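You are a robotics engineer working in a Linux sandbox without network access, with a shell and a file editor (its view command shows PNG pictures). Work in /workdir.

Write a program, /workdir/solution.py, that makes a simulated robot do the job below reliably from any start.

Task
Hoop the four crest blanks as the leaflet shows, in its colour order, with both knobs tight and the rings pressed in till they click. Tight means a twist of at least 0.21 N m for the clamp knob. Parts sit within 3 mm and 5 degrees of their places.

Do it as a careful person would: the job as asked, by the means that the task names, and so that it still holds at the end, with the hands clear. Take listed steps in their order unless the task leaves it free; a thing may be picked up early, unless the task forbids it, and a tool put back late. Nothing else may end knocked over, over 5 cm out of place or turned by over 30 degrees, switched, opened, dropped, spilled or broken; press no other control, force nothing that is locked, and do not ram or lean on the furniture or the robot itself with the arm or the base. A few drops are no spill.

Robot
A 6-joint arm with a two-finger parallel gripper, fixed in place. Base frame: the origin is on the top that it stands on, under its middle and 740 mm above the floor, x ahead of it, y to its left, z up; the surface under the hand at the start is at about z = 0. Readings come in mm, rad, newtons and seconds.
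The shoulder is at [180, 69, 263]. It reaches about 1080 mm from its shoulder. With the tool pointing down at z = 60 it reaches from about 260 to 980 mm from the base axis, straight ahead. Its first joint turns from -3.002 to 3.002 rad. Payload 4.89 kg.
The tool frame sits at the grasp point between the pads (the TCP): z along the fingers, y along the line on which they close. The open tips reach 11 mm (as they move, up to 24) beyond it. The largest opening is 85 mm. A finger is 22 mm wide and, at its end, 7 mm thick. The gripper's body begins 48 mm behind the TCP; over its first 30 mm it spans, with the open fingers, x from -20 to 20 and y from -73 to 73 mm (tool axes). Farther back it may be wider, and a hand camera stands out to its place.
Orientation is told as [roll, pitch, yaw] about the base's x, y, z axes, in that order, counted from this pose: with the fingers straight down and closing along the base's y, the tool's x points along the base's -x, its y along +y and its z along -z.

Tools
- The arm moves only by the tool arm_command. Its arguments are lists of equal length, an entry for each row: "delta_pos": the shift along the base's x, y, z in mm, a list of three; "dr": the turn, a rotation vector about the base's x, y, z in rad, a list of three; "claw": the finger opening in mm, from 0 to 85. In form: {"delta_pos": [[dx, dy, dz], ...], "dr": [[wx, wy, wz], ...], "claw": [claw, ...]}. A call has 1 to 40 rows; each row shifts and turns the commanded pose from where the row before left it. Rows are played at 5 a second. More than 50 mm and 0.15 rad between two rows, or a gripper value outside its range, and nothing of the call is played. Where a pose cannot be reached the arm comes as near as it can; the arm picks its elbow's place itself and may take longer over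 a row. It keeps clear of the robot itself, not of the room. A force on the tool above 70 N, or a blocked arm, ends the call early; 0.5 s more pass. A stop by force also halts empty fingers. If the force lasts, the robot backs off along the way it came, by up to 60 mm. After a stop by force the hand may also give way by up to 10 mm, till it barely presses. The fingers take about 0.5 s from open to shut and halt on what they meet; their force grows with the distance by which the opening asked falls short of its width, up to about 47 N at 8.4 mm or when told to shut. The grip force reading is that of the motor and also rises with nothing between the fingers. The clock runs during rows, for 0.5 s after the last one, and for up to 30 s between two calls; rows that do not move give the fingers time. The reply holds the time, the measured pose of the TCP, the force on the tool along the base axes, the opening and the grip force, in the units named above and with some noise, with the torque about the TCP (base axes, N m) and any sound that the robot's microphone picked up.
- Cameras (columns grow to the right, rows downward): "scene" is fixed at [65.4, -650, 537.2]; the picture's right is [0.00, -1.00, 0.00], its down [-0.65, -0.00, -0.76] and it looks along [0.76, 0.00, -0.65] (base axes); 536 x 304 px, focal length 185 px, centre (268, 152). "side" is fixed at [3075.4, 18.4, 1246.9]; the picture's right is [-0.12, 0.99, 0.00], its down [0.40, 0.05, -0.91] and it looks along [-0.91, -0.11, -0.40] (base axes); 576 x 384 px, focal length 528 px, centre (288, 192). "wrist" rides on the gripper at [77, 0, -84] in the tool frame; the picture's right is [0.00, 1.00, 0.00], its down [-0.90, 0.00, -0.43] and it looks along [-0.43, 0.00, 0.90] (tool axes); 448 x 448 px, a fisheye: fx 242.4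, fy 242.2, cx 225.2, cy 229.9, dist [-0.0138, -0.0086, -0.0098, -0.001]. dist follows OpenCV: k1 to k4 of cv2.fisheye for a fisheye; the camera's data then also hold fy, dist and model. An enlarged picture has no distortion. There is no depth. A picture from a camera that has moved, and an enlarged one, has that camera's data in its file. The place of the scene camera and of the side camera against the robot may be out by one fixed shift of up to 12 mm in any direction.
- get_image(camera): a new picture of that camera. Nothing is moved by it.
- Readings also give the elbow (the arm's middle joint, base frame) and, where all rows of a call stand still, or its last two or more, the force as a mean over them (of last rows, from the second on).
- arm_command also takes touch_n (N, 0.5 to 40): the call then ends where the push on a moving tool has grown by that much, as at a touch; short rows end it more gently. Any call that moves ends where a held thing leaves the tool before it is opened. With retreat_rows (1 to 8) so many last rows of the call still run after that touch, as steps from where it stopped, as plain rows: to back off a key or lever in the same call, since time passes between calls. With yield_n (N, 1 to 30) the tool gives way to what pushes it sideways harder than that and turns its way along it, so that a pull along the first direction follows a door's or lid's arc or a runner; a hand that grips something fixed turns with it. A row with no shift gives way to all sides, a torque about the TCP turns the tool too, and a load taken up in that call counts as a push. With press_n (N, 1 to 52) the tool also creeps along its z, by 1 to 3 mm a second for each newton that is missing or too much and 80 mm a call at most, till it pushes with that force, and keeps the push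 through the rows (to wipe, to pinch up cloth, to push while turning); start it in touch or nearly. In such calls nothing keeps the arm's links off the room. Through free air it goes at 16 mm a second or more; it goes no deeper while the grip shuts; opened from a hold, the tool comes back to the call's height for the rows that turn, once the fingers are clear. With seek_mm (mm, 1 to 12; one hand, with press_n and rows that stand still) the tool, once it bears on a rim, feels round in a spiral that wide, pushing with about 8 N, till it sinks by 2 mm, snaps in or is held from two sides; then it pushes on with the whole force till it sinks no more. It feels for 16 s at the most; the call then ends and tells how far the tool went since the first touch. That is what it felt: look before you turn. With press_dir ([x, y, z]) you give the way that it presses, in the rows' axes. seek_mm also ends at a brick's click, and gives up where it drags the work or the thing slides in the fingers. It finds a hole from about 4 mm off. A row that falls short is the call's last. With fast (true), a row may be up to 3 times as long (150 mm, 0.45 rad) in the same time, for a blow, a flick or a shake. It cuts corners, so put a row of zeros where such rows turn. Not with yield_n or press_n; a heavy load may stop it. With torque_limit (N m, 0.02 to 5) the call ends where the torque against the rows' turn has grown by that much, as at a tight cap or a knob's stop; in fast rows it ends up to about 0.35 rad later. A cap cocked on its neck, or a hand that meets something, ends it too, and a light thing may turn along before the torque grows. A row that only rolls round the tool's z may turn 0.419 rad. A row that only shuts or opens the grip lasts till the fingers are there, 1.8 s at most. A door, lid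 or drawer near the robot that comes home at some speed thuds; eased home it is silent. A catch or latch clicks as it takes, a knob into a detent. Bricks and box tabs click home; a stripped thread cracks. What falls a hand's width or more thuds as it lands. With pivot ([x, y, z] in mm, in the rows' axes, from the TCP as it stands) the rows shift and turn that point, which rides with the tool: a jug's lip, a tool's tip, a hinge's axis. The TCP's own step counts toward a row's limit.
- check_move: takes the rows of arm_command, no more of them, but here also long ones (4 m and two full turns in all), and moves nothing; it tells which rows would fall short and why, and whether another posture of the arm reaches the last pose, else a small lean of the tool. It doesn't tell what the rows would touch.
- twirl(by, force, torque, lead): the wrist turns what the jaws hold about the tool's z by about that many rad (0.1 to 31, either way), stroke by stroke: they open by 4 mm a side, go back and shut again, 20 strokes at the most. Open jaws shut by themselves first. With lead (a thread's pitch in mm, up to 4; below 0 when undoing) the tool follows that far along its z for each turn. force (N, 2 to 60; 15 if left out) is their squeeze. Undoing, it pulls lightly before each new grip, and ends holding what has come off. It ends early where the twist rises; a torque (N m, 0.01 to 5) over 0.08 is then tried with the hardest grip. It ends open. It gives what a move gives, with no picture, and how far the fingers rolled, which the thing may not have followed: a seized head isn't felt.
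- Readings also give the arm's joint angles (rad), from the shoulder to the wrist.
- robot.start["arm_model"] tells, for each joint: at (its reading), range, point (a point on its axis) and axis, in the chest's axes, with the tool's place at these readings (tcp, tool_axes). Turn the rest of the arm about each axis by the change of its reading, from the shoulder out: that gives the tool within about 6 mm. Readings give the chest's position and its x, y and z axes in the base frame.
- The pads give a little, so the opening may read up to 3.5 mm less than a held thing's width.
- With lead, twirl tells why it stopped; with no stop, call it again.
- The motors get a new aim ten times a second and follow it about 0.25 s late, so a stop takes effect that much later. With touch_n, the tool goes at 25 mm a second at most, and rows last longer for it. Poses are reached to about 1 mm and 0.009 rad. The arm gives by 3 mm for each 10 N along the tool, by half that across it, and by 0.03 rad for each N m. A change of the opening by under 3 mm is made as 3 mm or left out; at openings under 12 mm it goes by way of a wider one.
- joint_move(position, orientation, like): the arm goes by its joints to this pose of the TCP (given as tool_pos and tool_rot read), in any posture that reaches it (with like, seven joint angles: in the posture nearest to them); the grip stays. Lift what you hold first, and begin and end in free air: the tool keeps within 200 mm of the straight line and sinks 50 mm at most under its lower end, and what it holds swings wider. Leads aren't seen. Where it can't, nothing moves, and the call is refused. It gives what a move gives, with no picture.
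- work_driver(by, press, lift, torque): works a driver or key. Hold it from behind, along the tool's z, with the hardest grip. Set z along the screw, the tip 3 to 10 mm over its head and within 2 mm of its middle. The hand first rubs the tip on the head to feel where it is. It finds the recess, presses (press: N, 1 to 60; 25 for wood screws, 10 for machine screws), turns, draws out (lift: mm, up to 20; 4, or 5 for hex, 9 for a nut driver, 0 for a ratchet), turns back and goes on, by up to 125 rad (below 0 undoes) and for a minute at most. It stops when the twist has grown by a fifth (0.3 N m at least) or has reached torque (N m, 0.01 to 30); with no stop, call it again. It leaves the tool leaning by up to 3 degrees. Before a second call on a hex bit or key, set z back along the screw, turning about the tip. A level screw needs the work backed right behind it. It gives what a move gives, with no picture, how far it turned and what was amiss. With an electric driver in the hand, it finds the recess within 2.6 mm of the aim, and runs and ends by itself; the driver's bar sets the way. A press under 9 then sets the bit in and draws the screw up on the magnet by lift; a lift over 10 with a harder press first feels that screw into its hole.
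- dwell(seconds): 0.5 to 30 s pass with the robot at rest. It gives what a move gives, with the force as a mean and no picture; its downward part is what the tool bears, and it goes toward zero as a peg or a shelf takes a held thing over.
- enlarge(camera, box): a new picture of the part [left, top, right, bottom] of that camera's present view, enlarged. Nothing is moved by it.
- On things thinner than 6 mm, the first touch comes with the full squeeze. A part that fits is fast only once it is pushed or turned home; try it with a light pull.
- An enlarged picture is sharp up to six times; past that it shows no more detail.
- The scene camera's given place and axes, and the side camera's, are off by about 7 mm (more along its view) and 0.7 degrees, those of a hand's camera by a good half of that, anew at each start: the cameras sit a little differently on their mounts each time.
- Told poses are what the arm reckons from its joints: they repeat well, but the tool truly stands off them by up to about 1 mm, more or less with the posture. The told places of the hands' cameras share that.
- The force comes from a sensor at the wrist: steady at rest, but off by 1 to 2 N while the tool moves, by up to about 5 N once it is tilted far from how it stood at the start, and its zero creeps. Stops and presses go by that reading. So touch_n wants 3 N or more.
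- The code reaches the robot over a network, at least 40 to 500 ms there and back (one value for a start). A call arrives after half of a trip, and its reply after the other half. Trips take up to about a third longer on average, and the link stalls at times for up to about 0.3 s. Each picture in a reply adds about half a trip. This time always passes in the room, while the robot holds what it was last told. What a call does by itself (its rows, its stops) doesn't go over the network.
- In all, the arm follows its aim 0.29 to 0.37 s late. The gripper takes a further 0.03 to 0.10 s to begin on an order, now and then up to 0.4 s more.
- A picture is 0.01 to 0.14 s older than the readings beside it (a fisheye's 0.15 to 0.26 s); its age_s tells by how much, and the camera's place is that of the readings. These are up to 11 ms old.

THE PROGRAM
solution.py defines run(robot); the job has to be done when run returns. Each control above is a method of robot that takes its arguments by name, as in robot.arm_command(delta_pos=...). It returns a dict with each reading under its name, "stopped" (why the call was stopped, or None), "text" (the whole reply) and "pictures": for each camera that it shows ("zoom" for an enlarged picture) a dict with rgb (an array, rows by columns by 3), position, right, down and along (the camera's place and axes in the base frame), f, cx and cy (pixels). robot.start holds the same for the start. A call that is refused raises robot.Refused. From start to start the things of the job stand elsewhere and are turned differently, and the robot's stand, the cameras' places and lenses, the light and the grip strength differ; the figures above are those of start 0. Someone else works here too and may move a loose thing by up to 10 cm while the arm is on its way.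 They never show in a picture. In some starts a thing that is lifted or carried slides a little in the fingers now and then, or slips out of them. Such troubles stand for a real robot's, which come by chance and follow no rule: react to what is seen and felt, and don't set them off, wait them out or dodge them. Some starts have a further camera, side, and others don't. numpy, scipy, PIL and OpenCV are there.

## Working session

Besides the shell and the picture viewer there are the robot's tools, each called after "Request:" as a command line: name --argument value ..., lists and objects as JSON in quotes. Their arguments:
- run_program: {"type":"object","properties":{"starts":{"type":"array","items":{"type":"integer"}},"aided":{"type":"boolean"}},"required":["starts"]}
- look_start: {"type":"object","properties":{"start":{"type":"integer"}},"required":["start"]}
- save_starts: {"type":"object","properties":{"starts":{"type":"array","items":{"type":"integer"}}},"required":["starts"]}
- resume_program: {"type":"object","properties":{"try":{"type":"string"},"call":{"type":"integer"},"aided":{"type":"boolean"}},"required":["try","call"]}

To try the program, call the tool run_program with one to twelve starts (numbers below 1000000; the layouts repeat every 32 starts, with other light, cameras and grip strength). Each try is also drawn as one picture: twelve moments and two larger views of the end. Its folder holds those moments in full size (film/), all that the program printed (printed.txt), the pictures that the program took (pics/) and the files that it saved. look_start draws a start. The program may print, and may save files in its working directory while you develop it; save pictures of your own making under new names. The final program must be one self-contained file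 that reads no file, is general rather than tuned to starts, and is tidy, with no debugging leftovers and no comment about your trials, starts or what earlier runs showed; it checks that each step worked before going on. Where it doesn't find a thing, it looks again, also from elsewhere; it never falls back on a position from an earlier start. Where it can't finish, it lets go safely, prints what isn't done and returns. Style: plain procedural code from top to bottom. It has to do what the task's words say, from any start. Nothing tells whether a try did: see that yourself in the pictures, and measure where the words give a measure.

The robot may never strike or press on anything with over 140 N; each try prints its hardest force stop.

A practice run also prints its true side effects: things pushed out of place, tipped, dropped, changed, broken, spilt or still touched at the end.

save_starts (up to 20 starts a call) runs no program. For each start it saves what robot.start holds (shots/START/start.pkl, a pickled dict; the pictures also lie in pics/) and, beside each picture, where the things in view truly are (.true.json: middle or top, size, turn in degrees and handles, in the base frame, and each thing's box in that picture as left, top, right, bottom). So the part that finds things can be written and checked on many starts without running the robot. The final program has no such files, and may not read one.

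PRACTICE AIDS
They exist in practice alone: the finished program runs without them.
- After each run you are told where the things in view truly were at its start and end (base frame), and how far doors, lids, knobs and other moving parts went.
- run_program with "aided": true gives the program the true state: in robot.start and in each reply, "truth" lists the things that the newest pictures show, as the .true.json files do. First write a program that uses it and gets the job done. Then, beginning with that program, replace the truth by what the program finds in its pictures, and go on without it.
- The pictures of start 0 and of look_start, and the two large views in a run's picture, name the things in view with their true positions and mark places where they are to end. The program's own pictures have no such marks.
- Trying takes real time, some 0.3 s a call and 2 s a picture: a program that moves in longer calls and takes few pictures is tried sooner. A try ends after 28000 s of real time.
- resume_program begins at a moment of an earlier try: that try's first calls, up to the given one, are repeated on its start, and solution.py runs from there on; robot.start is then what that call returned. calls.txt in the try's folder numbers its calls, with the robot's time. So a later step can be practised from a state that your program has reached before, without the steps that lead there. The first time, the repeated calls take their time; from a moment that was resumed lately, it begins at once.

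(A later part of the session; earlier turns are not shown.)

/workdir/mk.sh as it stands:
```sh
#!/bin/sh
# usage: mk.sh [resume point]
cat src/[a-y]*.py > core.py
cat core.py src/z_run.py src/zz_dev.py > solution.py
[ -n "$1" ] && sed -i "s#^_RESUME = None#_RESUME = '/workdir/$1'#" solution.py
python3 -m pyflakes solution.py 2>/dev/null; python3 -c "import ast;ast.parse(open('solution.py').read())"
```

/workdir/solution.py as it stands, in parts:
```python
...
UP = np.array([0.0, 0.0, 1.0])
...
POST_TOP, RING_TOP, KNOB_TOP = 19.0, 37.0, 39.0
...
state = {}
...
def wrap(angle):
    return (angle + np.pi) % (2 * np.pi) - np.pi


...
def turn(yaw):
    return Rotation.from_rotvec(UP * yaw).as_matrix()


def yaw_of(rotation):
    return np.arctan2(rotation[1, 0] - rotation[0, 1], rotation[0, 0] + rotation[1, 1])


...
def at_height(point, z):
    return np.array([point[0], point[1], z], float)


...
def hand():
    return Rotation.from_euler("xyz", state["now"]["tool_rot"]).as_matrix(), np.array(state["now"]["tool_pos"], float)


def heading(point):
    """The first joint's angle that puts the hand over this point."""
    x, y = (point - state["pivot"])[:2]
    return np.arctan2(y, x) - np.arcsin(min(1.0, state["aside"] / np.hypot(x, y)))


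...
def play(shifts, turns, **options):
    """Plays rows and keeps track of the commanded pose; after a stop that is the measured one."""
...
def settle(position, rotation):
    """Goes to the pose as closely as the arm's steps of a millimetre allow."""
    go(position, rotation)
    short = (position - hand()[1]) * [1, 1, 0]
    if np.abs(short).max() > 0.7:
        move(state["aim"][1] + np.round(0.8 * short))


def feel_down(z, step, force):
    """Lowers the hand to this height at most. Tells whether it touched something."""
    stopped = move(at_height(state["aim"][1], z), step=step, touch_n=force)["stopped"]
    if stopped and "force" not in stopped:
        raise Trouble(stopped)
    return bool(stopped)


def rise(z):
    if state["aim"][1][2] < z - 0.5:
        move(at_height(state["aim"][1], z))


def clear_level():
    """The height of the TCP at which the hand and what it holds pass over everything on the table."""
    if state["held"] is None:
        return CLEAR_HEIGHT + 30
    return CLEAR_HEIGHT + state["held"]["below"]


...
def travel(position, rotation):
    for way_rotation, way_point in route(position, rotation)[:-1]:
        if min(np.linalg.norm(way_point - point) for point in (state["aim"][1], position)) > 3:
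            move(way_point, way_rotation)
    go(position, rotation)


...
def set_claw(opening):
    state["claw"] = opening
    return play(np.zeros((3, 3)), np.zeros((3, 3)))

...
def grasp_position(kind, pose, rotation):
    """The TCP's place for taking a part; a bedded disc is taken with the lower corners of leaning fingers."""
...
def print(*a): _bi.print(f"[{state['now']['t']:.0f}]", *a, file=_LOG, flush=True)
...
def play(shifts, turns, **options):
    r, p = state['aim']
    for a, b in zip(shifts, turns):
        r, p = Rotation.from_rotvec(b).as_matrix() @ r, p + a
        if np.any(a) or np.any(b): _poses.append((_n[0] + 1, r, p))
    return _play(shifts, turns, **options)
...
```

```bash
cd /workdir && grep -H TROUBLE runs/0[01]*/log.txt runs/02[01]_*/log.txt runs/030*/log.txt 2>/dev/null | cut -c1-150 | head -60; cat src/e_survey.py src/f_parts.py src/g_leaflet.py
```

```text
runs/014_start11/log.txt:[76] TROUBLE mount_frame () stopped in row 3: the held thing left the tool; the commanded pose is now the measured one
runs/014_start11/log.txt:[193] TROUBLE fit_knob (0,) the hand did not get to [ 330. -263.   77.]
runs/014_start11/log.txt:[457] TROUBLE fit_knob (1,) the hand did not get to [ 666. -264.   65.]
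runs/016_start11/log.txt:[311] TROUBLE tighten_knob (0,) the knob is not tight
runs/016_start11/log.txt:[561] TROUBLE lay_disc ('backing', 0) the backing can't be made out in the fingers
runs/016_start11/log.txt:[582] TROUBLE lay_disc ('backing', 0) stopped in row 11: the arm was blocked (upper arm on something outside); the commanded 
runs/016_start11/log.txt:[644] TROUBLE lay_disc ('backing', 1) the hand did not get to [ 197. -203.   75.]
runs/016_start11/log.txt:[681] TROUBLE lay_disc ('backing', 1) the hand did not get to [ 197. -203.   75.]
runs/016_start11/log.txt:[726] TROUBLE lay_disc ('backing', 1) the hand did not get to [ 197. -203.   75.]
runs/016_start11/log.txt:[736] TROUBLE lay_disc ('backing', 1) stopped in row 11: the arm was blocked (upper arm on something outside); the commanded 
runs/016_start11/log.txt:[770] TROUBLE lay_disc ('backing', 1) the hand did not get to [ 197. -203.   75.]
runs/016_start11/log.txt:[808] TROUBLE lay_disc ('backing', 1) the hand did not get to [ 197. -203.   75.]
runs/018_start11/log.txt:[865] TROUBLE press_ring (1,) stopped in row 3: the held thing left the tool; the commanded pose is now the measured one
runs/018_start11/log.txt:[952] TROUBLE press_ring (2,) stopped in row 1: the force on the tool passed its limit at 70 N (the readings are from after t
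runs/018_start11/log.txt:[1047] TROUBLE press_ring (3,) stopped in row 2: the held thing left the tool; the commanded pose is now the measured one
runs/019_start2/log.txt:[116] TROUBLE fit_knob (0,) the knob was not gripped
runs/019_start2/log.txt:[554] TROUBLE lay_disc ('backing', 0) no backing where one was seen
runs/019_start2/log.txt:[596] TROUBLE lay_disc ('backing', 0) no backing where one was seen
runs/019_start2/log.txt:[642] TROUBLE lay_disc ('backing', 0) the backing can't be made out in the fingers
runs/019_start2/log.txt:[688] TROUBLE lay_disc ('backing', 0) no backing where one was seen
runs/019_start2/log.txt:[757] TROUBLE lay_disc ('backing', 1) no backing where one was seen
runs/019_start2/log.txt:[797] TROUBLE lay_disc ('backing', 1) no backing where one was seen
runs/019_start2/log.txt:[824] TROUBLE lay_disc ('backing', 1) no backing where one was seen
runs/019_start2/log.txt:[853] TROUBLE lay_disc ('backing', 1) no backing where one was seen
runs/019_start2/log.txt:[880] TROUBLE lay_disc ('backing', 1) no backing where one was seen
runs/019_start2/log.txt:[1002] TROUBLE lay_disc ('backing', 3) the backing can't be made out in the fingers
runs/019_start2/log.txt:[1337] TROUBLE set_ring (3,) stopped in row 16: the held thing left the tool; the commanded pose is now the measured one
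runs/019_start3/log.txt:[672] TROUBLE lay_disc ('backing', 3) the backing can't be made out in the fingers
runs/019_start3/log.txt:[738] TROUBLE lay_disc ('backing', 3) the backing can't be made out in the fingers
runs/019_start3/log.txt:[800] TROUBLE lay_disc ('backing', 3) the backing can't be made out in the fingers
runs/019_start4/log.txt:[576] TROUBLE lay_disc ('backing', 2) the backing can't be made out in the fingers
runs/019_start4/log.txt:[638] TROUBLE lay_disc ('backing', 2) the backing can't be made out in the fingers
runs/019_start4/log.txt:[699] TROUBLE lay_disc ('backing', 2) the backing can't be made out in the fingers
runs/019_start4/log.txt:[762] TROUBLE lay_disc ('backing', 2) the backing can't be made out in the fingers
runs/019_start4/log.txt:[856] TROUBLE lay_disc ('backing', 3) the backing can't be made out in the fingers
runs/019_start4/log.txt:[913] TROUBLE lay_disc ('backing', 3) the backing can't be made out in the fingers
runs/019_start4/log.txt:[969] TROUBLE lay_disc ('backing', 3) the backing can't be made out in the fingers
runs/019_start4/log.txt:[1026] TROUBLE lay_disc ('backing', 3) the backing can't be made out in the fingers
runs/019_start4/log.txt:[1083] TROUBLE lay_disc ('backing', 3) the backing can't be made out in the fingers
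runs/019_start9/log.txt:[117] TROUBLE fit_knob (0,) stopped in row 11: the held thing left the tool; the commanded pose is now the measured one
runs/019_start9/log.txt:[532] TROUBLE lay_disc ('backing', 0) the backing can't be made out in the fingers
runs/019_start9/log.txt:[583] TROUBLE lay_disc ('backing', 0) the backing can't be made out in the fingers
runs/019_start9/log.txt:[632] TROUBLE lay_disc ('backing', 0) the backing can't be made out in the fingers
runs/019_start9/log.txt:[681] TROUBLE lay_disc ('backing', 0) the backing can't be made out in the fingers
runs/019_start9/log.txt:[735] TROUBLE lay_disc ('backing', 0) the backing can't be made out in the fingers
runs/019_start9/log.txt:[777] TROUBLE lay_disc ('backing', 0) no backing where one was seen
runs/020_start32/log.txt:[756] TROUBLE lay_disc ('blank', 0) the hand did not get to [ 452. -225.   45.]
runs/020_start38/log.txt:[761] TROUBLE set_ring (1,) no ring where one was seen
runs/020_start41/log.txt:[855] TROUBLE set_ring (3,) stopped in row 4: the held thing left the tool; the commanded pose is now the measured one
runs/021_start10/log.txt:[92] TROUBLE mount_frame () stopped in row 7: the held thing left the tool; the commanded pose is now the measured one
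runs/021_start10/log.txt:[782] TROUBLE lay_disc ('backing', 3) the backing does not go into its socket
runs/030_start64/log.txt:[630] TROUBLE fill_socket ('backing', 0) the backing does not go into its socket
runs/030_start67/log.txt:[758] TROUBLE fill_socket ('backing', 3) the backing does not go into its socket
runs/030_start67/log.txt:[949] TROUBLE fill_socket ('backing', 3) the backing does not go into its socket
runs/030_start69/log.txt:[636] TROUBLE fill_socket ('backing', 3) the backing does not go into its socket

# ---------------------------------------------------------------- finding the plate

def plate_in(view):
    """The plate's pose from its red fence and the pale face beside it, or None."""
    steps = np.arange(-640, 641, 2.0)
    points = grid(steps + view["eye"][0], steps + view["eye"][1], FENCE_TOP - 2)
    seen = in_sight(view, points)
    for middle, along, length, width, _ in bars((redness(colours(view, points)) > 0.3) & seen, points, 150):
        if not (240 < length < 280 and width < 24):
            continue
        poses, paleness = [], []
        for sign in (1, -1):
            rotation = turn(np.arctan2(sign * along[1], sign * along[0]))
            poses.append((rotation, at_height(middle - rotation[:, 1] * 35, 0)))
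            face = outward(poses[-1], grid(np.arange(-175, 176, 5), np.arange(-32, 19, 5), PLATE_TOP))
            shown = colours(view, face).min(-1)[in_sight(view, face)]
            paleness.append(np.percentile(shown, 20) if len(shown) > 300 else np.nan)
        if max(paleness) > 140 and abs(paleness[0] - paleness[1]) > 25:
            return poses[int(np.argmax(paleness))]
    return None


def find_plate():
    """Looks down from above the place where the hand began, turning it, and then from a little aside."""
    for aside, z in ((0, 400), (0, 480), (0.25, 400), (-0.25, 400)):
        point = at_height(state["pivot"] + turn(aside) @ (state["home"] - state["pivot"]), z)
        for swing in (0, 2.1, -2.1):
            stand_at(point, turn(heading(within_reach(point)) + swing))
            plate = plate_in(wide_view())
            if plate is not None:
                return plate
    raise Trouble("the plate with the red fence was not found")


def calibrate():
    """Views the fence's ends from several sides, and fits the plate's pose and the error of the camera's mount."""
    plate = state["plate"]
    near, far = sorted(outward(plate, [[-130, 35, FENCE_TOP], [130, 35, FENCE_TOP]]), key=lambda end: gap(end, state["pivot"]))
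    views = []
    for ends, swing in (([near, far], 2.3), ([near, far], -0.8), ([far], -2.3), ([far], 0.8), ([near], 2.3), ([near], -0.8)):
        middle = np.mean(ends, 0)
        rotation = turn(heading(middle) + swing)
        move(within_reach(at_height(middle + 45 * rotation[:, 0], 170) if len(ends) == 2 else at_height(middle, 75)), rotation)
        views += [close_view(end, 50) for end in ends]
    scale = np.array([4, 4, 4, 0.01, 0.01, 0.01, 1, 1, 0.01])

    def trial(values):
        values = values * scale
        return [corrected(view, values[:6]) for view in views], shifted(plate, np.r_[values[6:8], 0, 0, 0, values[8]])

    def residuals(values):
        seen, pose = trial(values)
        return np.concatenate([misses(view, pose, edge) for view, edge in zip(seen, edges)] + [0.2 * values[:6]])

    values = np.zeros(9)
    for reach in (16, 8, 4, 2, 1, 1):
        seen, pose = trial(values)
        edges = [find_edges(view, pose, fence_outline, reach, redness) for view in seen]
        result = least_squares(residuals, values, loss="cauchy", f_scale=reach / 3)
        values = result.x
    share = (np.abs(result.fun[:-6]) < 0.4).sum() / (1 + sum(edge[3] for edge in edges))
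    print("calibrate", share, values * scale * [1, 1, 1, 1e3, 1e3, 1e3, 1, 1, 1e3], np.median(np.abs(result.fun)))  #DEV
    state["mount"], state["plate"] = (values * scale)[:6], trial(values)[1]
    return share > 0.6


# ---------------------------------------------------------------- finding the parts

def hue_of(rgb):
    """A colour's direction on the colour wheel, as long as the colour is strong."""
    return (rgb @ np.exp(2j * np.pi * np.arange(3) / 3)) / (rgb.mean(-1) + 20)


def chart(views, z, rims, step=1.25):
    """Lays the views over one level plane. Gives its points, how well the rims fit about each, and its colours."""
    points = outward(state["plate"], grid(np.arange(-620, 620, step), np.arange(-400, 400, step), z))
    outline = joined([arc([0, 0, 0], radius, 64) for radius in rims])
    total, scores, paint = 1e-9, 0.0, 0.0
    for view in views:
        coarse = points[::4, ::4]
        steep = cv2.resize(unit(view["eye"] - coarse)[..., 2], points.shape[1::-1])
        seen = cv2.resize(np.float32(in_sight(view, coarse)), points.shape[1::-1])
        weight = (cv2.blur(seen, (int(2 * max(rims) / step),) * 2) * steep) ** 4 * seen
        rgb = colours(view, points)
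        scores = scores + weight * match(edge_field(rgb, 0.8, 0.03) * seen, *outline, step)
        paint = paint + weight[..., None] * rgb
        total = total + weight
    return points, scores / (total + 0.01), paint / total[..., None] / state["white"]


def looks_like(kind, distances, paint):
    """The colour of a part's face, from the colours at these distances from its middle; None if it is no such part."""
    inner, outer = PARTS[kind]["face"]
    face = paint[(distances >= inner) & (distances < outer)]
    colour = np.median(face, 0)
    hue, bright = hue_of(colour), colour.mean()
    if kind == "blank":
        fits = abs(hue) > 0.22 and np.abs(np.angle(hue / state["order"])).min() < 0.35
    elif kind == "backing":
        dim, lit = np.percentile(face.mean(-1), [10, 90])
        fits = np.percentile(np.abs(hue_of(face)), 90) < 0.18 and dim > max(95, 0.52 * lit)
    elif kind == "ring":
        fits = abs(hue) < 0.15 and bright > 90
    else:
        fits = abs(hue) < 0.15 and paint[distances < 3].mean(-1).min() < 0.65 * bright
    return colour if fits else None


def peaks_of(scores, least):
    return map(tuple, np.argwhere((scores == ndimage.maximum_filter(scores, 17)) & (scores > least)))


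def sightings(views, kind):
    """Where parts of this kind seem to lie in the views, the likeliest first."""
    part, found = PARTS[kind], []
    for rest in part["rests"]:
        points, scores, paint = chart(views, rest + part["height"], part["rims"])
        for cell in peaks_of(scores, 0.33):
            near = tuple(slice(max(0, i - 24), i + 25) for i in cell)
            colour = looks_like(kind, np.linalg.norm(points[near] - points[cell], axis=-1), paint[near])
            if colour is not None and leaflet_room(points[cell]) > 10 and gap(points[cell], state["pivot"]) > 170:
                found.append({"kind": kind, "top": points[cell], "colour": colour,
                              "score": scores[cell] + 0.05 * (rest == part["rests"][0])})
    found.sort(key=lambda sighting: -sighting["score"])
    return [sighting for index, sighting in enumerate(found)
            if all(gap(sighting["top"], other["top"]) > 25 for other in found[:index])]


def look_over_table():
    """Wide pictures of the whole work place, each time from other stations."""
    plate = state["plate"]
    shift = np.array([(0, 0, 0), (70, 30, -30), (-70, -30, 30), (0, 60, 0)][state["looks"] % 4])
    state["looks"] += 1
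    near_end = np.sign(inward(plate, state["pivot"])[0])
    views = []
    state["claw"] = 85.0
    for x, y, facing in ((-170, 0, -1), (170, 0, -1), (290, -10, 1), (0, -10, 1), (-290, -10, 1)):
        stand_at(outward(plate, [x * near_end, y, 260] + shift), turn(yaw_of(plate[0]) + facing * np.pi / 2))
        views.append(wide_view())
    return views


def take_stock(views):
    """Notes the loose parts, the frame, and whatever else stands in a finger's way."""
    found = [sighting for kind in PARTS for sighting in sightings(views, kind)]
    outdone = [any(other["score"] > sighting["score"] and gap(other["top"], sighting["top"]) < 15 for other in found)
               for sighting in found]
    state["loose"] = [dict(sighting, score=sighting["score"] - 0.25 * beaten) for sighting, beaten in zip(found, outdone)
                      if all(gap(sighting["top"], place) > 15 for place in state["placed"][sighting["kind"]])]
    points, _, paint = chart(views, 12, (10,), 2.0)
    state["clutter"] = points[np.abs(hue_of(paint)) > 0.25]
    state["frame"] = None
    for middle, along, length, width, _ in bars(greenness(paint) > 0.12, points, 2000):
        if 345 < length < 405 and 45 < width < 90:
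            state["frame"] = turn(np.arctan2(along[1], along[0])), middle
    for kind in PARTS:  #DEV
        print("stock", kind, *[f"{s['top'].round()}{s['score']:.2f}" for s in state["loose"] if s["kind"] == kind])  #DEV
    print("stock frame", state["frame"] and state["frame"][1])  #DEV


def table_colour(views):
    """The light's colour cast, from the grey table before the plate."""
    points = outward(state["plate"], grid(np.arange(-300, 300, 5), np.arange(-220, -50, 5), 0))
    rgb = np.concatenate([colours(view, points)[in_sight(view, points)] for view in views]) + 1
    return np.clip(np.median(rgb / rgb.mean(-1, keepdims=True), 0), 0.85, 1.15)


# ---------------------------------------------------------------- reading the leaflet

def drawings_in(view, middle, size):
    """The leaflet's drawings of the whole frame about this point, as poses on its face with their lengths."""
    points = outward((state["plate"][0], at_height(middle, 0)),
                     grid(np.arange(-size, size, 0.5), np.arange(-size, size, 0.5), DRAWING_HEIGHT))
    green = np.uint8((greenness(colours(view, points) / state["white"]) > 0.1) & in_sight(view, points))
    green = cv2.morphologyEx(green, cv2.MORPH_CLOSE, np.ones((3, 25), np.uint8))
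    found = []
    for centre, along, length, width, _ in bars(green, points, 600):
        if 62 < length < 100 and width < 20 and abs(along @ state["plate"][0][:, 0]) > 0.94:
            along = along * np.sign(along @ state["plate"][0][:, 0])
            found.append(((turn(np.arctan2(along[1], along[0])), centre), length))
    return sorted(found, key=lambda drawing: -inward(state["plate"], drawing[0][1])[0])


def order_in(view, pose, length):
    """The hues of a drawing's four blanks, in the order of the sockets, or None if it is not the view from above."""
    face = pose[0] @ Rotation.from_rotvec([np.pi / 2 - LEAFLET_LEAN, 0, 0]).as_matrix(), pose[1]
    scale = length / 372
    patch = grid(np.linspace(-8, 8, 7), np.linspace(-8, 8, 7), 0)
    hues = np.array([hue_of(np.median(colours(view, outward(face, (patch + socket) * scale)), (0, 1)) / state["white"])
                     for socket in SOCKETS])
    red = [redness(colours(view, outward(face, grid(np.linspace(-110, 110, 40), side * np.arange(28, 50), 0) * scale))
                   / state["white"]).max(0) for side in (1, -1)]
    above, below = (np.percentile(side, 15) for side in red)
    apart = min(abs(np.angle(a / b)) for a, b in itertools.combinations(hues, 2))
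    print("drawing", inward(state["plate"], pose[1]), round(length), np.angle(hues), np.abs(hues), round(above, 2), round(below, 2), round(apart, 2))  #DEV
    if np.abs(hues).min() < 0.15 or apart < 0.35 or abs(above - below) < 0.25:
        return None
    return hues if above > below else hues[::-1]


def read_leaflet():
    """Finds the view from above on the leaflet behind the fence, and takes the colour order and the leaflet's place."""
    plate = state["plate"]
    for x, y, z in ((100, 20, 260), (-60, 20, 260), (220, 20, 260), (100, 70, 330), (100, -20, 200), (-200, 20, 260)):
        stand_at(outward(plate, [x, y, z]), turn(yaw_of(plate[0]) + np.pi / 2))
        middle = outward(plate, [x + 30, y + 190, DRAWING_HEIGHT])
        for pose, _ in drawings_in(close_view(middle, 130), middle, 230):
            view = close_view(pose[1], 55)
            for pose, length in drawings_in(view, pose[1], 55):
                state["order"] = order_in(view, pose, length)
                if state["order"] is not None:
                    state["leaflet"] = pose[0], outward(pose, [-153, -DRAWING_HEIGHT * np.tan(LEAFLET_LEAN), -DRAWING_HEIGHT])
                    return
    raise Trouble("the colour order could not be read from the leaflet")
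```

```bash
cd /workdir && cat src/d1_pic.py src/d2_fit.py
```

```text
# ---------------------------------------------------------------- pictures

def corrected(picture, mount):
    """The picture with the camera's place and axes set right by the error of its mount."""
    axes = np.array([picture["right"], picture["down"], picture["along"]], float)
    view = dict(picture)
    view["eye"] = np.asarray(picture["position"], float) + mount[:3] @ axes
    view["axes"] = Rotation.from_rotvec(-mount[3:]).as_matrix() @ axes
    return view


def project(view, points):
    x, y, z = np.moveaxis((points - view["eye"]) @ view["axes"].T, -1, 0)
    if view.get("dist") is None:
        z = np.maximum(z, 1e-3)
        return np.stack([view["cx"] + view["f"] * x / z, view["cy"] + view["f"] * y / z], -1)
    side = np.hypot(x, y) + 1e-9
    angle = np.minimum(np.arctan2(side, z), 1.3)
    bent = angle * (1 + sum(k * angle ** (2 * i + 2) for i, k in enumerate(view["dist"]))) / side
    return np.stack([view["cx"] + view["f"] * x * bent, view["cy"] + view["fy"] * y * bent], -1)


def behind_hand(view, points):
    """Which of these points the gripper hides from its own camera."""
    eye = inward(view["hand"], view["eye"])
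    ray = inward(view["hand"], points) - eye
    half, tip = view["opening"] / 2, -tip_reach(view["opening"])
    boxes = [((-21, -75, 51), (21, 75, 83))]
    for side in (1, -1):
        for x, inner, outer, low, high in ((12, half - 0.3, half + 8, tip - 0.5, tip + 40),
                                           (14, half + 4, half + 18, tip + 24, 30),
                                           (20, half - 1, 75, tip + 42, 40), (20, half / 2 + 2, 75, 38, 51)):
            boxes.append(((-x, min(side * inner, side * outer), low), (x, max(side * inner, side * outer), high)))
    hidden = np.zeros(ray.shape[:-1], bool)
    ray = np.where(np.abs(ray) < 1e-6, 1e-6, ray)
    for low, high in boxes:
        a, b = (np.array(low) - eye) / ray, (np.array(high) - eye) / ray
        enter, leave = np.minimum(a, b).max(-1), np.maximum(a, b).min(-1)
        hidden |= (enter < leave) & (enter < 1) & (leave > 0)
    return hidden


def in_sight(view, points):
    pixels = project(view, points)
    rows, columns = view["rgb"].shape[:2]
    inside = (pixels > 1).all(-1) & (pixels[..., 0] < columns - 2) & (pixels[..., 1] < rows - 2)
    if view.get("dist") is not None:
        inside &= np.hypot(pixels[..., 0] - view["cx"], pixels[..., 1] - view["cy"]) < 0.97 * view["f"]
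    return inside & ~behind_hand(view, points)


def colours(view, points):
    """The picture's colours at a two-dimensional array of points in the room."""
    pixels = project(view, points).astype(np.float32)
    return cv2.remap(view["rgb"].astype(np.float32), pixels[..., 0], pixels[..., 1], cv2.INTER_LINEAR,
                     borderMode=cv2.BORDER_REPLICATE)


def seen_at(eye, point, z):
    """The point at this height that lies behind or before the given one for the eye."""
    return point + (eye - point) * (z - point[..., 2:]) / (eye[2] - point[..., 2:])


def as_view(picture):
    view = corrected(picture, state["mount"])
    view["hand"], view["opening"] = hand(), state["now"]["width"]
    return view


def wide_view():
    return as_view(call("get_image", camera="wrist")["pictures"]["wrist"])


def close_view(point, radius):
    """An enlarged picture of the ball of this radius about the point."""
    rotation, position = hand()
    lens = dict(state["lens"], eye=position + rotation @ state["lens"]["eye"], axes=state["lens"]["axes"] @ rotation.T)
    middle = project(lens, point)
    half = np.clip(lens["f"] * radius / np.linalg.norm(point - lens["eye"]), 37, 150)
    middle = np.clip(middle, half, np.array(lens["rgb"].shape[1::-1]) - half - 1)
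    box = [int(round(v)) for v in (*(middle - half), *(middle + half))]
    return as_view(call("enlarge", camera="wrist", box=box)["pictures"]["zoom"])


def redness(rgb):
    return (rgb[..., 0] - 2 * rgb[..., 1] + rgb[..., 2] - 2 * np.maximum(rgb[..., 2] - rgb[..., 1], 0)) / (rgb.mean(-1) + 20)


def greenness(rgb):
    return (rgb[..., 1] - np.maximum(rgb[..., 0], rgb[..., 2])) / (rgb.mean(-1) + 20)


def bars(mask, points, least):
    """The blobs of a mask over a grid of points, each as (middle, direction, length, width, its points)."""
    count, labels = cv2.connectedComponents(mask.astype(np.uint8))
    found = []
    for index in np.flatnonzero(np.bincount(labels.ravel(), minlength=count)[1:] >= least) + 1:
        spots = points[labels == index]
        axes = np.linalg.svd(spots - spots.mean(0), full_matrices=False)[2][:2]
        low, high = np.percentile((spots - spots.mean(0)) @ axes.T, [0.5, 99.5], axis=0)
        found.append((spots.mean(0) + (low + high) / 2 @ axes, axes[0], *(high - low), spots))
    return found


# ---------------------------------------------------------------- fitting outlines

def arc(middle, radius, count, start=0.0, end=2 * np.pi):
    angles = start + (np.arange(count) + 0.5) * (end - start) / count
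    normals = np.stack([np.cos(angles), np.sin(angles), np.zeros(count)], 1)
    return np.asarray(middle, float) + radius * normals, normals


def line(start, end, normal, count):
    return np.linspace(start, end, count), np.tile(np.asarray(normal, float), (count, 1))


def joined(pieces):
    return tuple(np.concatenate(part) for part in zip(*pieces))


def silhouette(points, normals, eye, depth, rounding):
    """Where a wall with these top edges and rounded corners ends for the eye; walls seen at a graze are left out."""
    facing = (unit(eye - points) * normals).sum(-1)
    cores = points - rounding * normals - np.outer(np.where(facing > 0, depth - rounding, rounding), UP)
    aside = unit(np.cross(np.cross(UP, normals), eye - cores))
    clear = (facing < 0.02) | (facing > 0.2)
    return (cores + rounding * aside)[clear], normals[clear]


def fluted(radius, z, depth):
    """A circle with eight flutes of this depth."""
    points, normals = arc([0, 0, z], radius, int(30 + 2 * radius))
    points -= normals * depth * np.abs(np.sin(4 * np.arctan2(normals[:, 1:2], normals[:, :1])))
    return points, unit(np.cross(np.roll(points, -1, 0) - np.roll(points, 1, 0), UP))


def round_outline(kind):
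    """The outline of a round part about the middle of its top, as a function of the eye's place."""
    edges = [(*fluted(radius, -depth, PARTS[kind]["flutes"] * (radius > 10)), *facings)
             for radius, depth, *facings in PARTS[kind]["edges"]]

    def outline(eye):
        pieces = []
        for points, normals, least, most in edges:
            facing = (unit(eye - points) * normals).sum(-1)
            shown = (facing > least) & (facing < most)
            pieces.append((points[shown], normals[shown]))
        return joined(pieces)
    return outline


def past_collars(pieces, eye):
    """The pieces of the frame's outline, less what its collars hide from the eye."""
    points, normals = joined(pieces)
    free = np.ones(len(points), bool)
    for z in np.linspace(FRAME_THICK, COLLAR_TOP + 1, 9):
        for socket in SOCKETS:
            x, y = np.abs(seen_at(eye, points, z) - socket)[:, :2].T
            free &= ~((np.abs(np.hypot(x, y) - 24.3) < 2.7) & (x > 11))
    return points[free], normals[free]


def window_outline(eye):
    """Where the frame's green ends in its four windows, about the middle of its underside."""
    circles = [arc(socket + UP * FRAME_THICK, 17.2, 60) for socket in SOCKETS]
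    return past_collars([silhouette(points, -normals, eye, FRAME_THICK, 0.0) for points, normals in circles], eye)


def frame_outline(eye):
    sides = [line([-183, y, FRAME_THICK], [183, y, FRAME_THICK], [0, np.sign(y), 0], 120) for y in (-29, 29)]
    sides += [line([x, -26, FRAME_THICK], [x, 26, FRAME_THICK], [np.sign(x), 0, 0], 24) for x in (-186, 186)]
    return joined([past_collars([silhouette(*side, eye, FRAME_THICK, 0.0) for side in sides], eye), window_outline(eye)])


def fence_outline(eye):
    pieces = [line([-127, y, FENCE_TOP], [127, y, FENCE_TOP], [0, y - 35, 0], 100) for y in (30, 40)]
    pieces += [line([x, 32, FENCE_TOP], [x, 38, FENCE_TOP], [x, 0, 0], 12) for x in (-130, 130)]
    points, normals = joined(pieces)
    return silhouette(points, unit(normals), eye, FENCE_TOP - PLATE_TOP, 2.1)


def find_edges(view, pose, outline, reach, tint):
    """Looks across the outline for edges: where the tint ends or, with no tint, where the colour changes.

    Gives the outline's points and directions, the pixels' rays in the camera's axes, and how many points
    were in sight.
    """
    points, normals = outline(inward(pose, view["eye"]))
    shown = in_sight(view, outward(pose, points + normals * reach)) & in_sight(view, outward(pose, points - normals * reach))
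    points, normals = points[shown], normals[shown]
    if not len(points):
        return points, normals, normals, 0
    pixel = np.linalg.norm(outward(pose, points.mean(0)) - view["eye"]) / view["f"]
    step = pixel / 2
    margin = 5
    offsets = np.arange(-np.ceil(reach / step) - margin, np.ceil(reach / step) + margin + 1) * step
    rgb = colours(view, outward(pose, points[:, None] + normals[:, None] * offsets[:, None]))
    if tint is None:
        slope = np.linalg.norm(ndimage.gaussian_filter1d(np.log(rgb + 25), 1.6, axis=1, order=1), axis=-1)
    else:
        slope = -ndimage.gaussian_filter1d(tint(rgb), 1.6, axis=1, order=1)
    peaks = (slope >= np.roll(slope, 1, 1)) & (slope > np.roll(slope, -1, 1)) & (np.abs(offsets) <= reach + step)
    best = (slope * peaks * np.exp(-0.5 * (offsets / reach) ** 2))[:, 1:-1].argmax(1) + 1
    before, top, after = (slope[np.arange(len(best)), best + k] for k in (-1, 0, 1))
    found = peaks[np.arange(len(best)), best] & (top > 0.012)
    offset = offsets[best] + step * 0.5 * (before - after) / np.minimum(before - 2 * top + after, -1e-9)
    rays = unit(outward(pose, points + normals * offset[:, None]) - view["eye"]) @ view["axes"].T
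    return points[found], np.cross(UP, normals[found]), rays[found], len(points)


def misses(view, pose, edges):
    """How far each ray passes by its piece of the outline."""
    points, tangents, rays, _ = edges
    return ((outward(pose, points) - view["eye"]) * unit(np.cross(rays @ view["axes"], tangents @ pose[0].T))).sum(1)


def shifted(pose, change):
    """The pose after a shift and a turn, both in its own axes."""
    return pose[0] @ Rotation.from_rotvec(change[3:]).as_matrix(), pose[1] + pose[0] @ change[:3]


def fit(views, pose, outline, free, reaches, tint=None):
    """Fits the free ones of the pose's six measures. Gives the pose and the share of the outline that matches."""
    free = list(free)
    scale = np.array([1, 1, 1, 0.02, 0.02, 0.02])[free]
    share = 0.0
    for reach in reaches:
        edges = [find_edges(view, pose, outline, reach, tint) for view in views]
        if sum(len(edge[0]) for edge in edges) < 15:
            return pose, 0.0

        def moved(values):
            change = np.zeros(6)
            change[free] = values * scale
            return shifted(pose, change)

        def residuals(values):
            trial = moved(values)
            return np.concatenate([misses(view, trial, edge) for view, edge in zip(views, edges)] + [0.03 * values])

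        result = least_squares(residuals, np.zeros(len(free)), loss="cauchy", f_scale=reach / 4, max_nfev=25)
        pose = moved(result.x)
        share = (np.abs(result.fun[:-len(free)]) < 0.4 * reach).sum() / sum(edge[3] for edge in edges)
    return pose, share


def contrast(view, pose, outline):
    """How sharply the colour changes right across the outline, from 0 to 1."""
    points, normals = outline(inward(pose, view["eye"]))
    across = outward(pose, points[:, None] + normals[:, None] * np.array([[-0.35], [0.35]]))
    inner, outer = np.moveaxis(np.log(colours(view, across) + 25), 1, 0)
    change = np.linalg.norm(outer - inner, axis=-1)[in_sight(view, across).all(1)]
    return (change / (change + 0.15)).sum() / (len(change) + 1)


def edge_field(rgb, blur, floor):
    """Edges as complex numbers: the angle is twice that of the edge's normal, the size tends to 1."""
    rise_y, rise_x = np.gradient(cv2.GaussianBlur(np.log(rgb + 25), (0, 0), blur), axis=(0, 1))
    rise = rise_x + 1j * rise_y
    strength = np.sqrt((np.abs(rise) ** 2).sum(-1)) + 1e-9
    return (rise ** 2).sum(-1) / strength / (strength + floor)


def match(field, points, normals, step):
    """For each cell of the field, how well an outline about it lies along the edges."""
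    half = int(np.abs(points[:, :2]).max() / step) + 2
    kernel = np.zeros((2 * half + 1, 2 * half + 1), complex)
    cells = np.round(points[:, :2] / step).astype(int) + half
    np.add.at(kernel, (cells[:, 1], cells[:, 0]), (normals[:, 0] + 1j * normals[:, 1]) ** 2 / len(points))
    return sum(cv2.filter2D(np.float32(a), -1, np.float32(b), borderType=cv2.BORDER_CONSTANT)
               for a, b in ((field.real, kernel.real), (field.imag, kernel.imag)))


def spot(view, pose, outline, span, step=0.4):
    """Slides the outline on a level, up to span either way. Gives the best pose and its score."""
    points, normals = outline(inward(pose, view["eye"]))
    points, further = (seen_at(view["eye"], outward(pose, points + along * np.cross(UP, normals)), pose[1][2]) - pose[1]
                       for along in (0, 0.1))
    size = np.ceil((span + np.abs(points).max()) / step)
    plane = grid(np.arange(-size, size + 1) * step, np.arange(-size, size + 1) * step, 0)
    room = plane + pose[1]
    seen = cv2.resize(np.uint8(in_sight(view, room[::4, ::4])), room.shape[1::-1], interpolation=cv2.INTER_NEAREST)
    scores = match(edge_field(colours(view, room), 1.0, 0.04) * seen, points, unit(np.cross(further - points, UP)), step)
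    scores[np.abs(plane).max(-1) > span] = -1
    best = np.unravel_index(scores.argmax(), scores.shape)
    return (pose[0], room[best]), float(scores[best])
```

```bash
cd /workdir && grep -h twirl runs/034_start7[12]/calls.log | cut -c1-520; grep -h "heard" runs/034_*/calls.log | sed 's/.*heard/heard/' | cut -c1-60 | sort | uniq -c; grep -h "pressed" runs/034_start71/log.txt | head -14 | cut -c1-120; cat runs/034_start71/printed.txt | head
```

```text
84 219.2 twirl {'by': 25, 'force': 20, 'torque': 0.3, 'lead': 1.25}   > [331.5, -262.6, 51.6] [0.01, -0.002, 2.538] F [-0.07, 0.35, -0.06] Tz 0.0 w 47.2 0.1 fingers rolled: 18.326 strokes: 7
85 290.1 twirl {'by': 25, 'force': 20, 'torque': 0.3, 'lead': 1.25}   > [331.8, -263.1, 49.1] [-0.002, -0.002, -1.25] F [0.11, 0.9, -0.06] Tz 0.0 w 46.8 0.0 fingers rolled: 12.915 strokes: 7 stopped: the twist at the wrist rose to the torque asked for
120 419.4 twirl {'by': 25, 'force': 20, 'torque': 0.3, 'lead': 1.25}   > [667.7, -263.4, 50.6] [-0.012, 0.009, 3.058] F [-0.23, 0.15, 0.04] Tz -0.01 w 47.5 0.1 fingers rolled: 18.326 strokes: 7
121 479.9 twirl {'by': 25, 'force': 20, 'torque': 0.3, 'lead': 1.25}   > [667.9, -263.2, 48.3] [0.007, 0.007, -1.26] F [0.33, 0.26, 0.05] Tz -0.01 w 48.1 0.1 fingers rolled: 11.205 strokes: 6 stopped: the twist at the wrist rose to the torque asked for
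87 239.9 twirl {'by': 25, 'force': 20, 'torque': 0.3, 'lead': 1.25}   > [381.8, -263.0, 51.3] [-0.005, -0.014, 2.66] F [-0.15, 0.09, -0.24] Tz 0.0 w 47.7 0.0 fingers rolled: 18.326 strokes: 7
88 298.5 twirl {'by': 25, 'force': 20, 'torque': 0.3, 'lead': 1.25}   > [382.0, -262.6, 48.4] [-0.007, 0.007, -1.484] F [-0.3, -0.05, -0.37] Tz 0.0 w 46.7 0.0 fingers rolled: 11.118 strokes: 6 stopped: the twist at the wrist rose to the torque asked for
122 435.2 twirl {'by': 25, 'force': 20, 'torque': 0.3, 'lead': 1.25}   > [717.8, -263.2, 52.1] [-0.014, -0.007, 3.103] F [-0.01, 0.23, -0.24] Tz 0.02 w 47.7 0.1 fingers rolled: 18.326 strokes: 7
123 495.9 twirl {'by': 25, 'force': 20, 'torque': 0.3, 'lead': 1.25}   > [717.9, -263.3, 49.1] [0.0, 0.003, -1.34] F [-0.07, 0.0, -0.05] Tz 0.01 w 46.7 0.1 fingers rolled: 11.554 strokes: 6 stopped: the twist at the wrist rose to the torque asked for
     32 heard: snap
[827]   pressed 38.471474183561746 [-0.5, 1.0, 4.9] None
[828]   pressed 38.371474183561745 [-1.5, 1.6, 10.7] None
[830]   pressed 38.27147418356174 [-1.4, 1.1, 15.5] None
[831]   pressed 37.371474183561745 [-3.2, 3.1, 19.7] snap
[864]   pressed 38.67147418356175 [-0.7, 0.6, 5.4] None
[865]   pressed 38.471474183561746 [-1.8, 1.4, 11.0] None
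[866]   pressed 38.371474183561745 [-3.0, 2.4, 16.2] None
[868]   pressed 38.27147418356174 [-4.0, 3.5, 21.5] None
[869]   pressed 38.17147418356175 [-2.4, 3.2, 23.7] None
[871]   pressed 37.57147418356175 [-6.2, 6.3, 29.7] snap
[903]   pressed 38.67147418356175 [-1.0, 0.4, 5.0] None
[905]   pressed 38.57147418356175 [-2.4, 1.7, 10.4] None
[906]   pressed 38.371474183561745 [-3.8, 2.7, 15.5] None
[907]   pressed 38.07147418356175 [-5.2, 3.9, 20.5] None
```

```bash
cd /workdir && ./mk.sh runs/030_start67/point_205.pkl && cat >> solution.py <<'E'

def persist(step, *a):
    for stud in state["placed"]["knob"]:
        rotation = turn(heading(stud))
        position = grasp_position("knob", (np.eye(3), at_height(stud, KNOB_TOP)), rotation)
        state["claw"] = 44.0
        rise(clear_level()); travel(at_height(position, clear_level()), rotation)
        settle(position + UP * 20, rotation); feel_down(position[2], 2.5, 4)
        set_claw(10.0)
        y0 = yaw_of(hand()[0]); t0 = state["now"]["ft_torque"][2]
        for k in range(30):
            r = play(np.zeros((3, 3)), [-0.0175 * UP, 0 * UP, 0 * UP])
            print("twist", round(wrap(yaw_of(hand()[0]) - y0), 3), round(r["ft_torque"][2] - t0, 3), r["width"], r.get("heard"))
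            if abs(r["ft_torque"][2] - t0) > 0.42: break
        set_claw(44.0); rise(clear_level())
    raise RuntimeError("done")
E
```

```text
(no output)
```

Request:
resume_program --try "030_start67" --call 205 --aided true

```text
start 67: the program ran to its end; ended at 664 s after 16 calls; force stops 0; side effects: none; picture: runs/035_start67/film.png
truly, at the start (base frame, mm): crest frame middle [556.0, -147.0, 19.0], turned 164.0 degrees; backing disc middle [236.0, -383.0, 20.0], turned 0.0 degrees; crest blank middle [904.0, -233.0, 21.0], turned -18.0 degrees; backing disc middle [236.0, -308.0, 20.0], turned 0.0 degrees; crest blank middle [857.0, -376.0, 21.0], turned -18.0 degrees; backing disc middle [236.0, -233.0, 20.0], turned 0.0 degrees; crest blank middle [928.0, -162.0, 21.0], turned -18.0 degrees; backing disc middle [237.0, -158.0, 20.0], turned 0.0 degrees; crest blank middle [881.0, -304.0, 21.0], turned -18.0 degrees; clamp knob middle [311.0, -189.0, 11.0], turned 24.0 degrees; clamp knob middle [471.0, -354.0, 11.0], turned -12.0 degrees; hoop ring middle [681.0, -442.0, 7.0], turned 154.0 degrees; hoop ring middle [333.0, -345.0, 7.0], turned -47.0 degrees; hoop ring middle [580.0, -436.0, 7.0], turned 3.0 degrees; hoop ring middle [772.0, -421.0, 7.0], turned 11.0 degrees; hooping leaflet middle [665.0, 98.0, 133.0], turned 0.0 degrees
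truly, at the end (base frame, mm): crest frame middle [549.0, -275.0, 20.0], turned 0.0 degrees; backing disc middle [584.0, -275.0, 18.0], turned 83.0 degrees; crest blank middle [904.0, -233.0, 21.0], turned -18.0 degrees; backing disc middle [448.0, -276.0, 18.0], turned 82.0 degrees; crest blank middle [857.0, -376.0, 21.0], turned -18.0 degrees; backing disc middle [516.0, -274.0, 18.0], turned 80.0 degrees; crest blank middle [928.0, -162.0, 21.0], turned -18.0 degrees; backing disc middle [237.0, -158.0, 20.0], turned 0.0 degrees; crest blank middle [881.0, -304.0, 21.0], turned -18.0 degrees; clamp knob middle [382.0, -263.0, 28.0], turned 47.0 degrees; clamp knob middle [718.0, -263.0, 28.0], turned 28.0 degrees; hoop ring middle [681.0, -442.0, 7.0], turned 154.0 degrees; hoop ring middle [333.0, -345.0, 7.0], turned -47.0 degrees; hoop ring middle [580.0, -436.0, 7.0], turned 3.0 degrees; hoop ring middle [772.0, -421.0, 7.0], turned 11.0 degrees; blank board middle [893.0, -269.0, 10.0], turned -18.0 degrees
```

```bash
cd /workdir && grep twist runs/035_start67/log.txt
```

```text
[643] twist -0.015 0.15 31.1 None
[645] twist -0.029 0.58 31.1 None
[658] twist -0.01 0.46 31.8 None
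```

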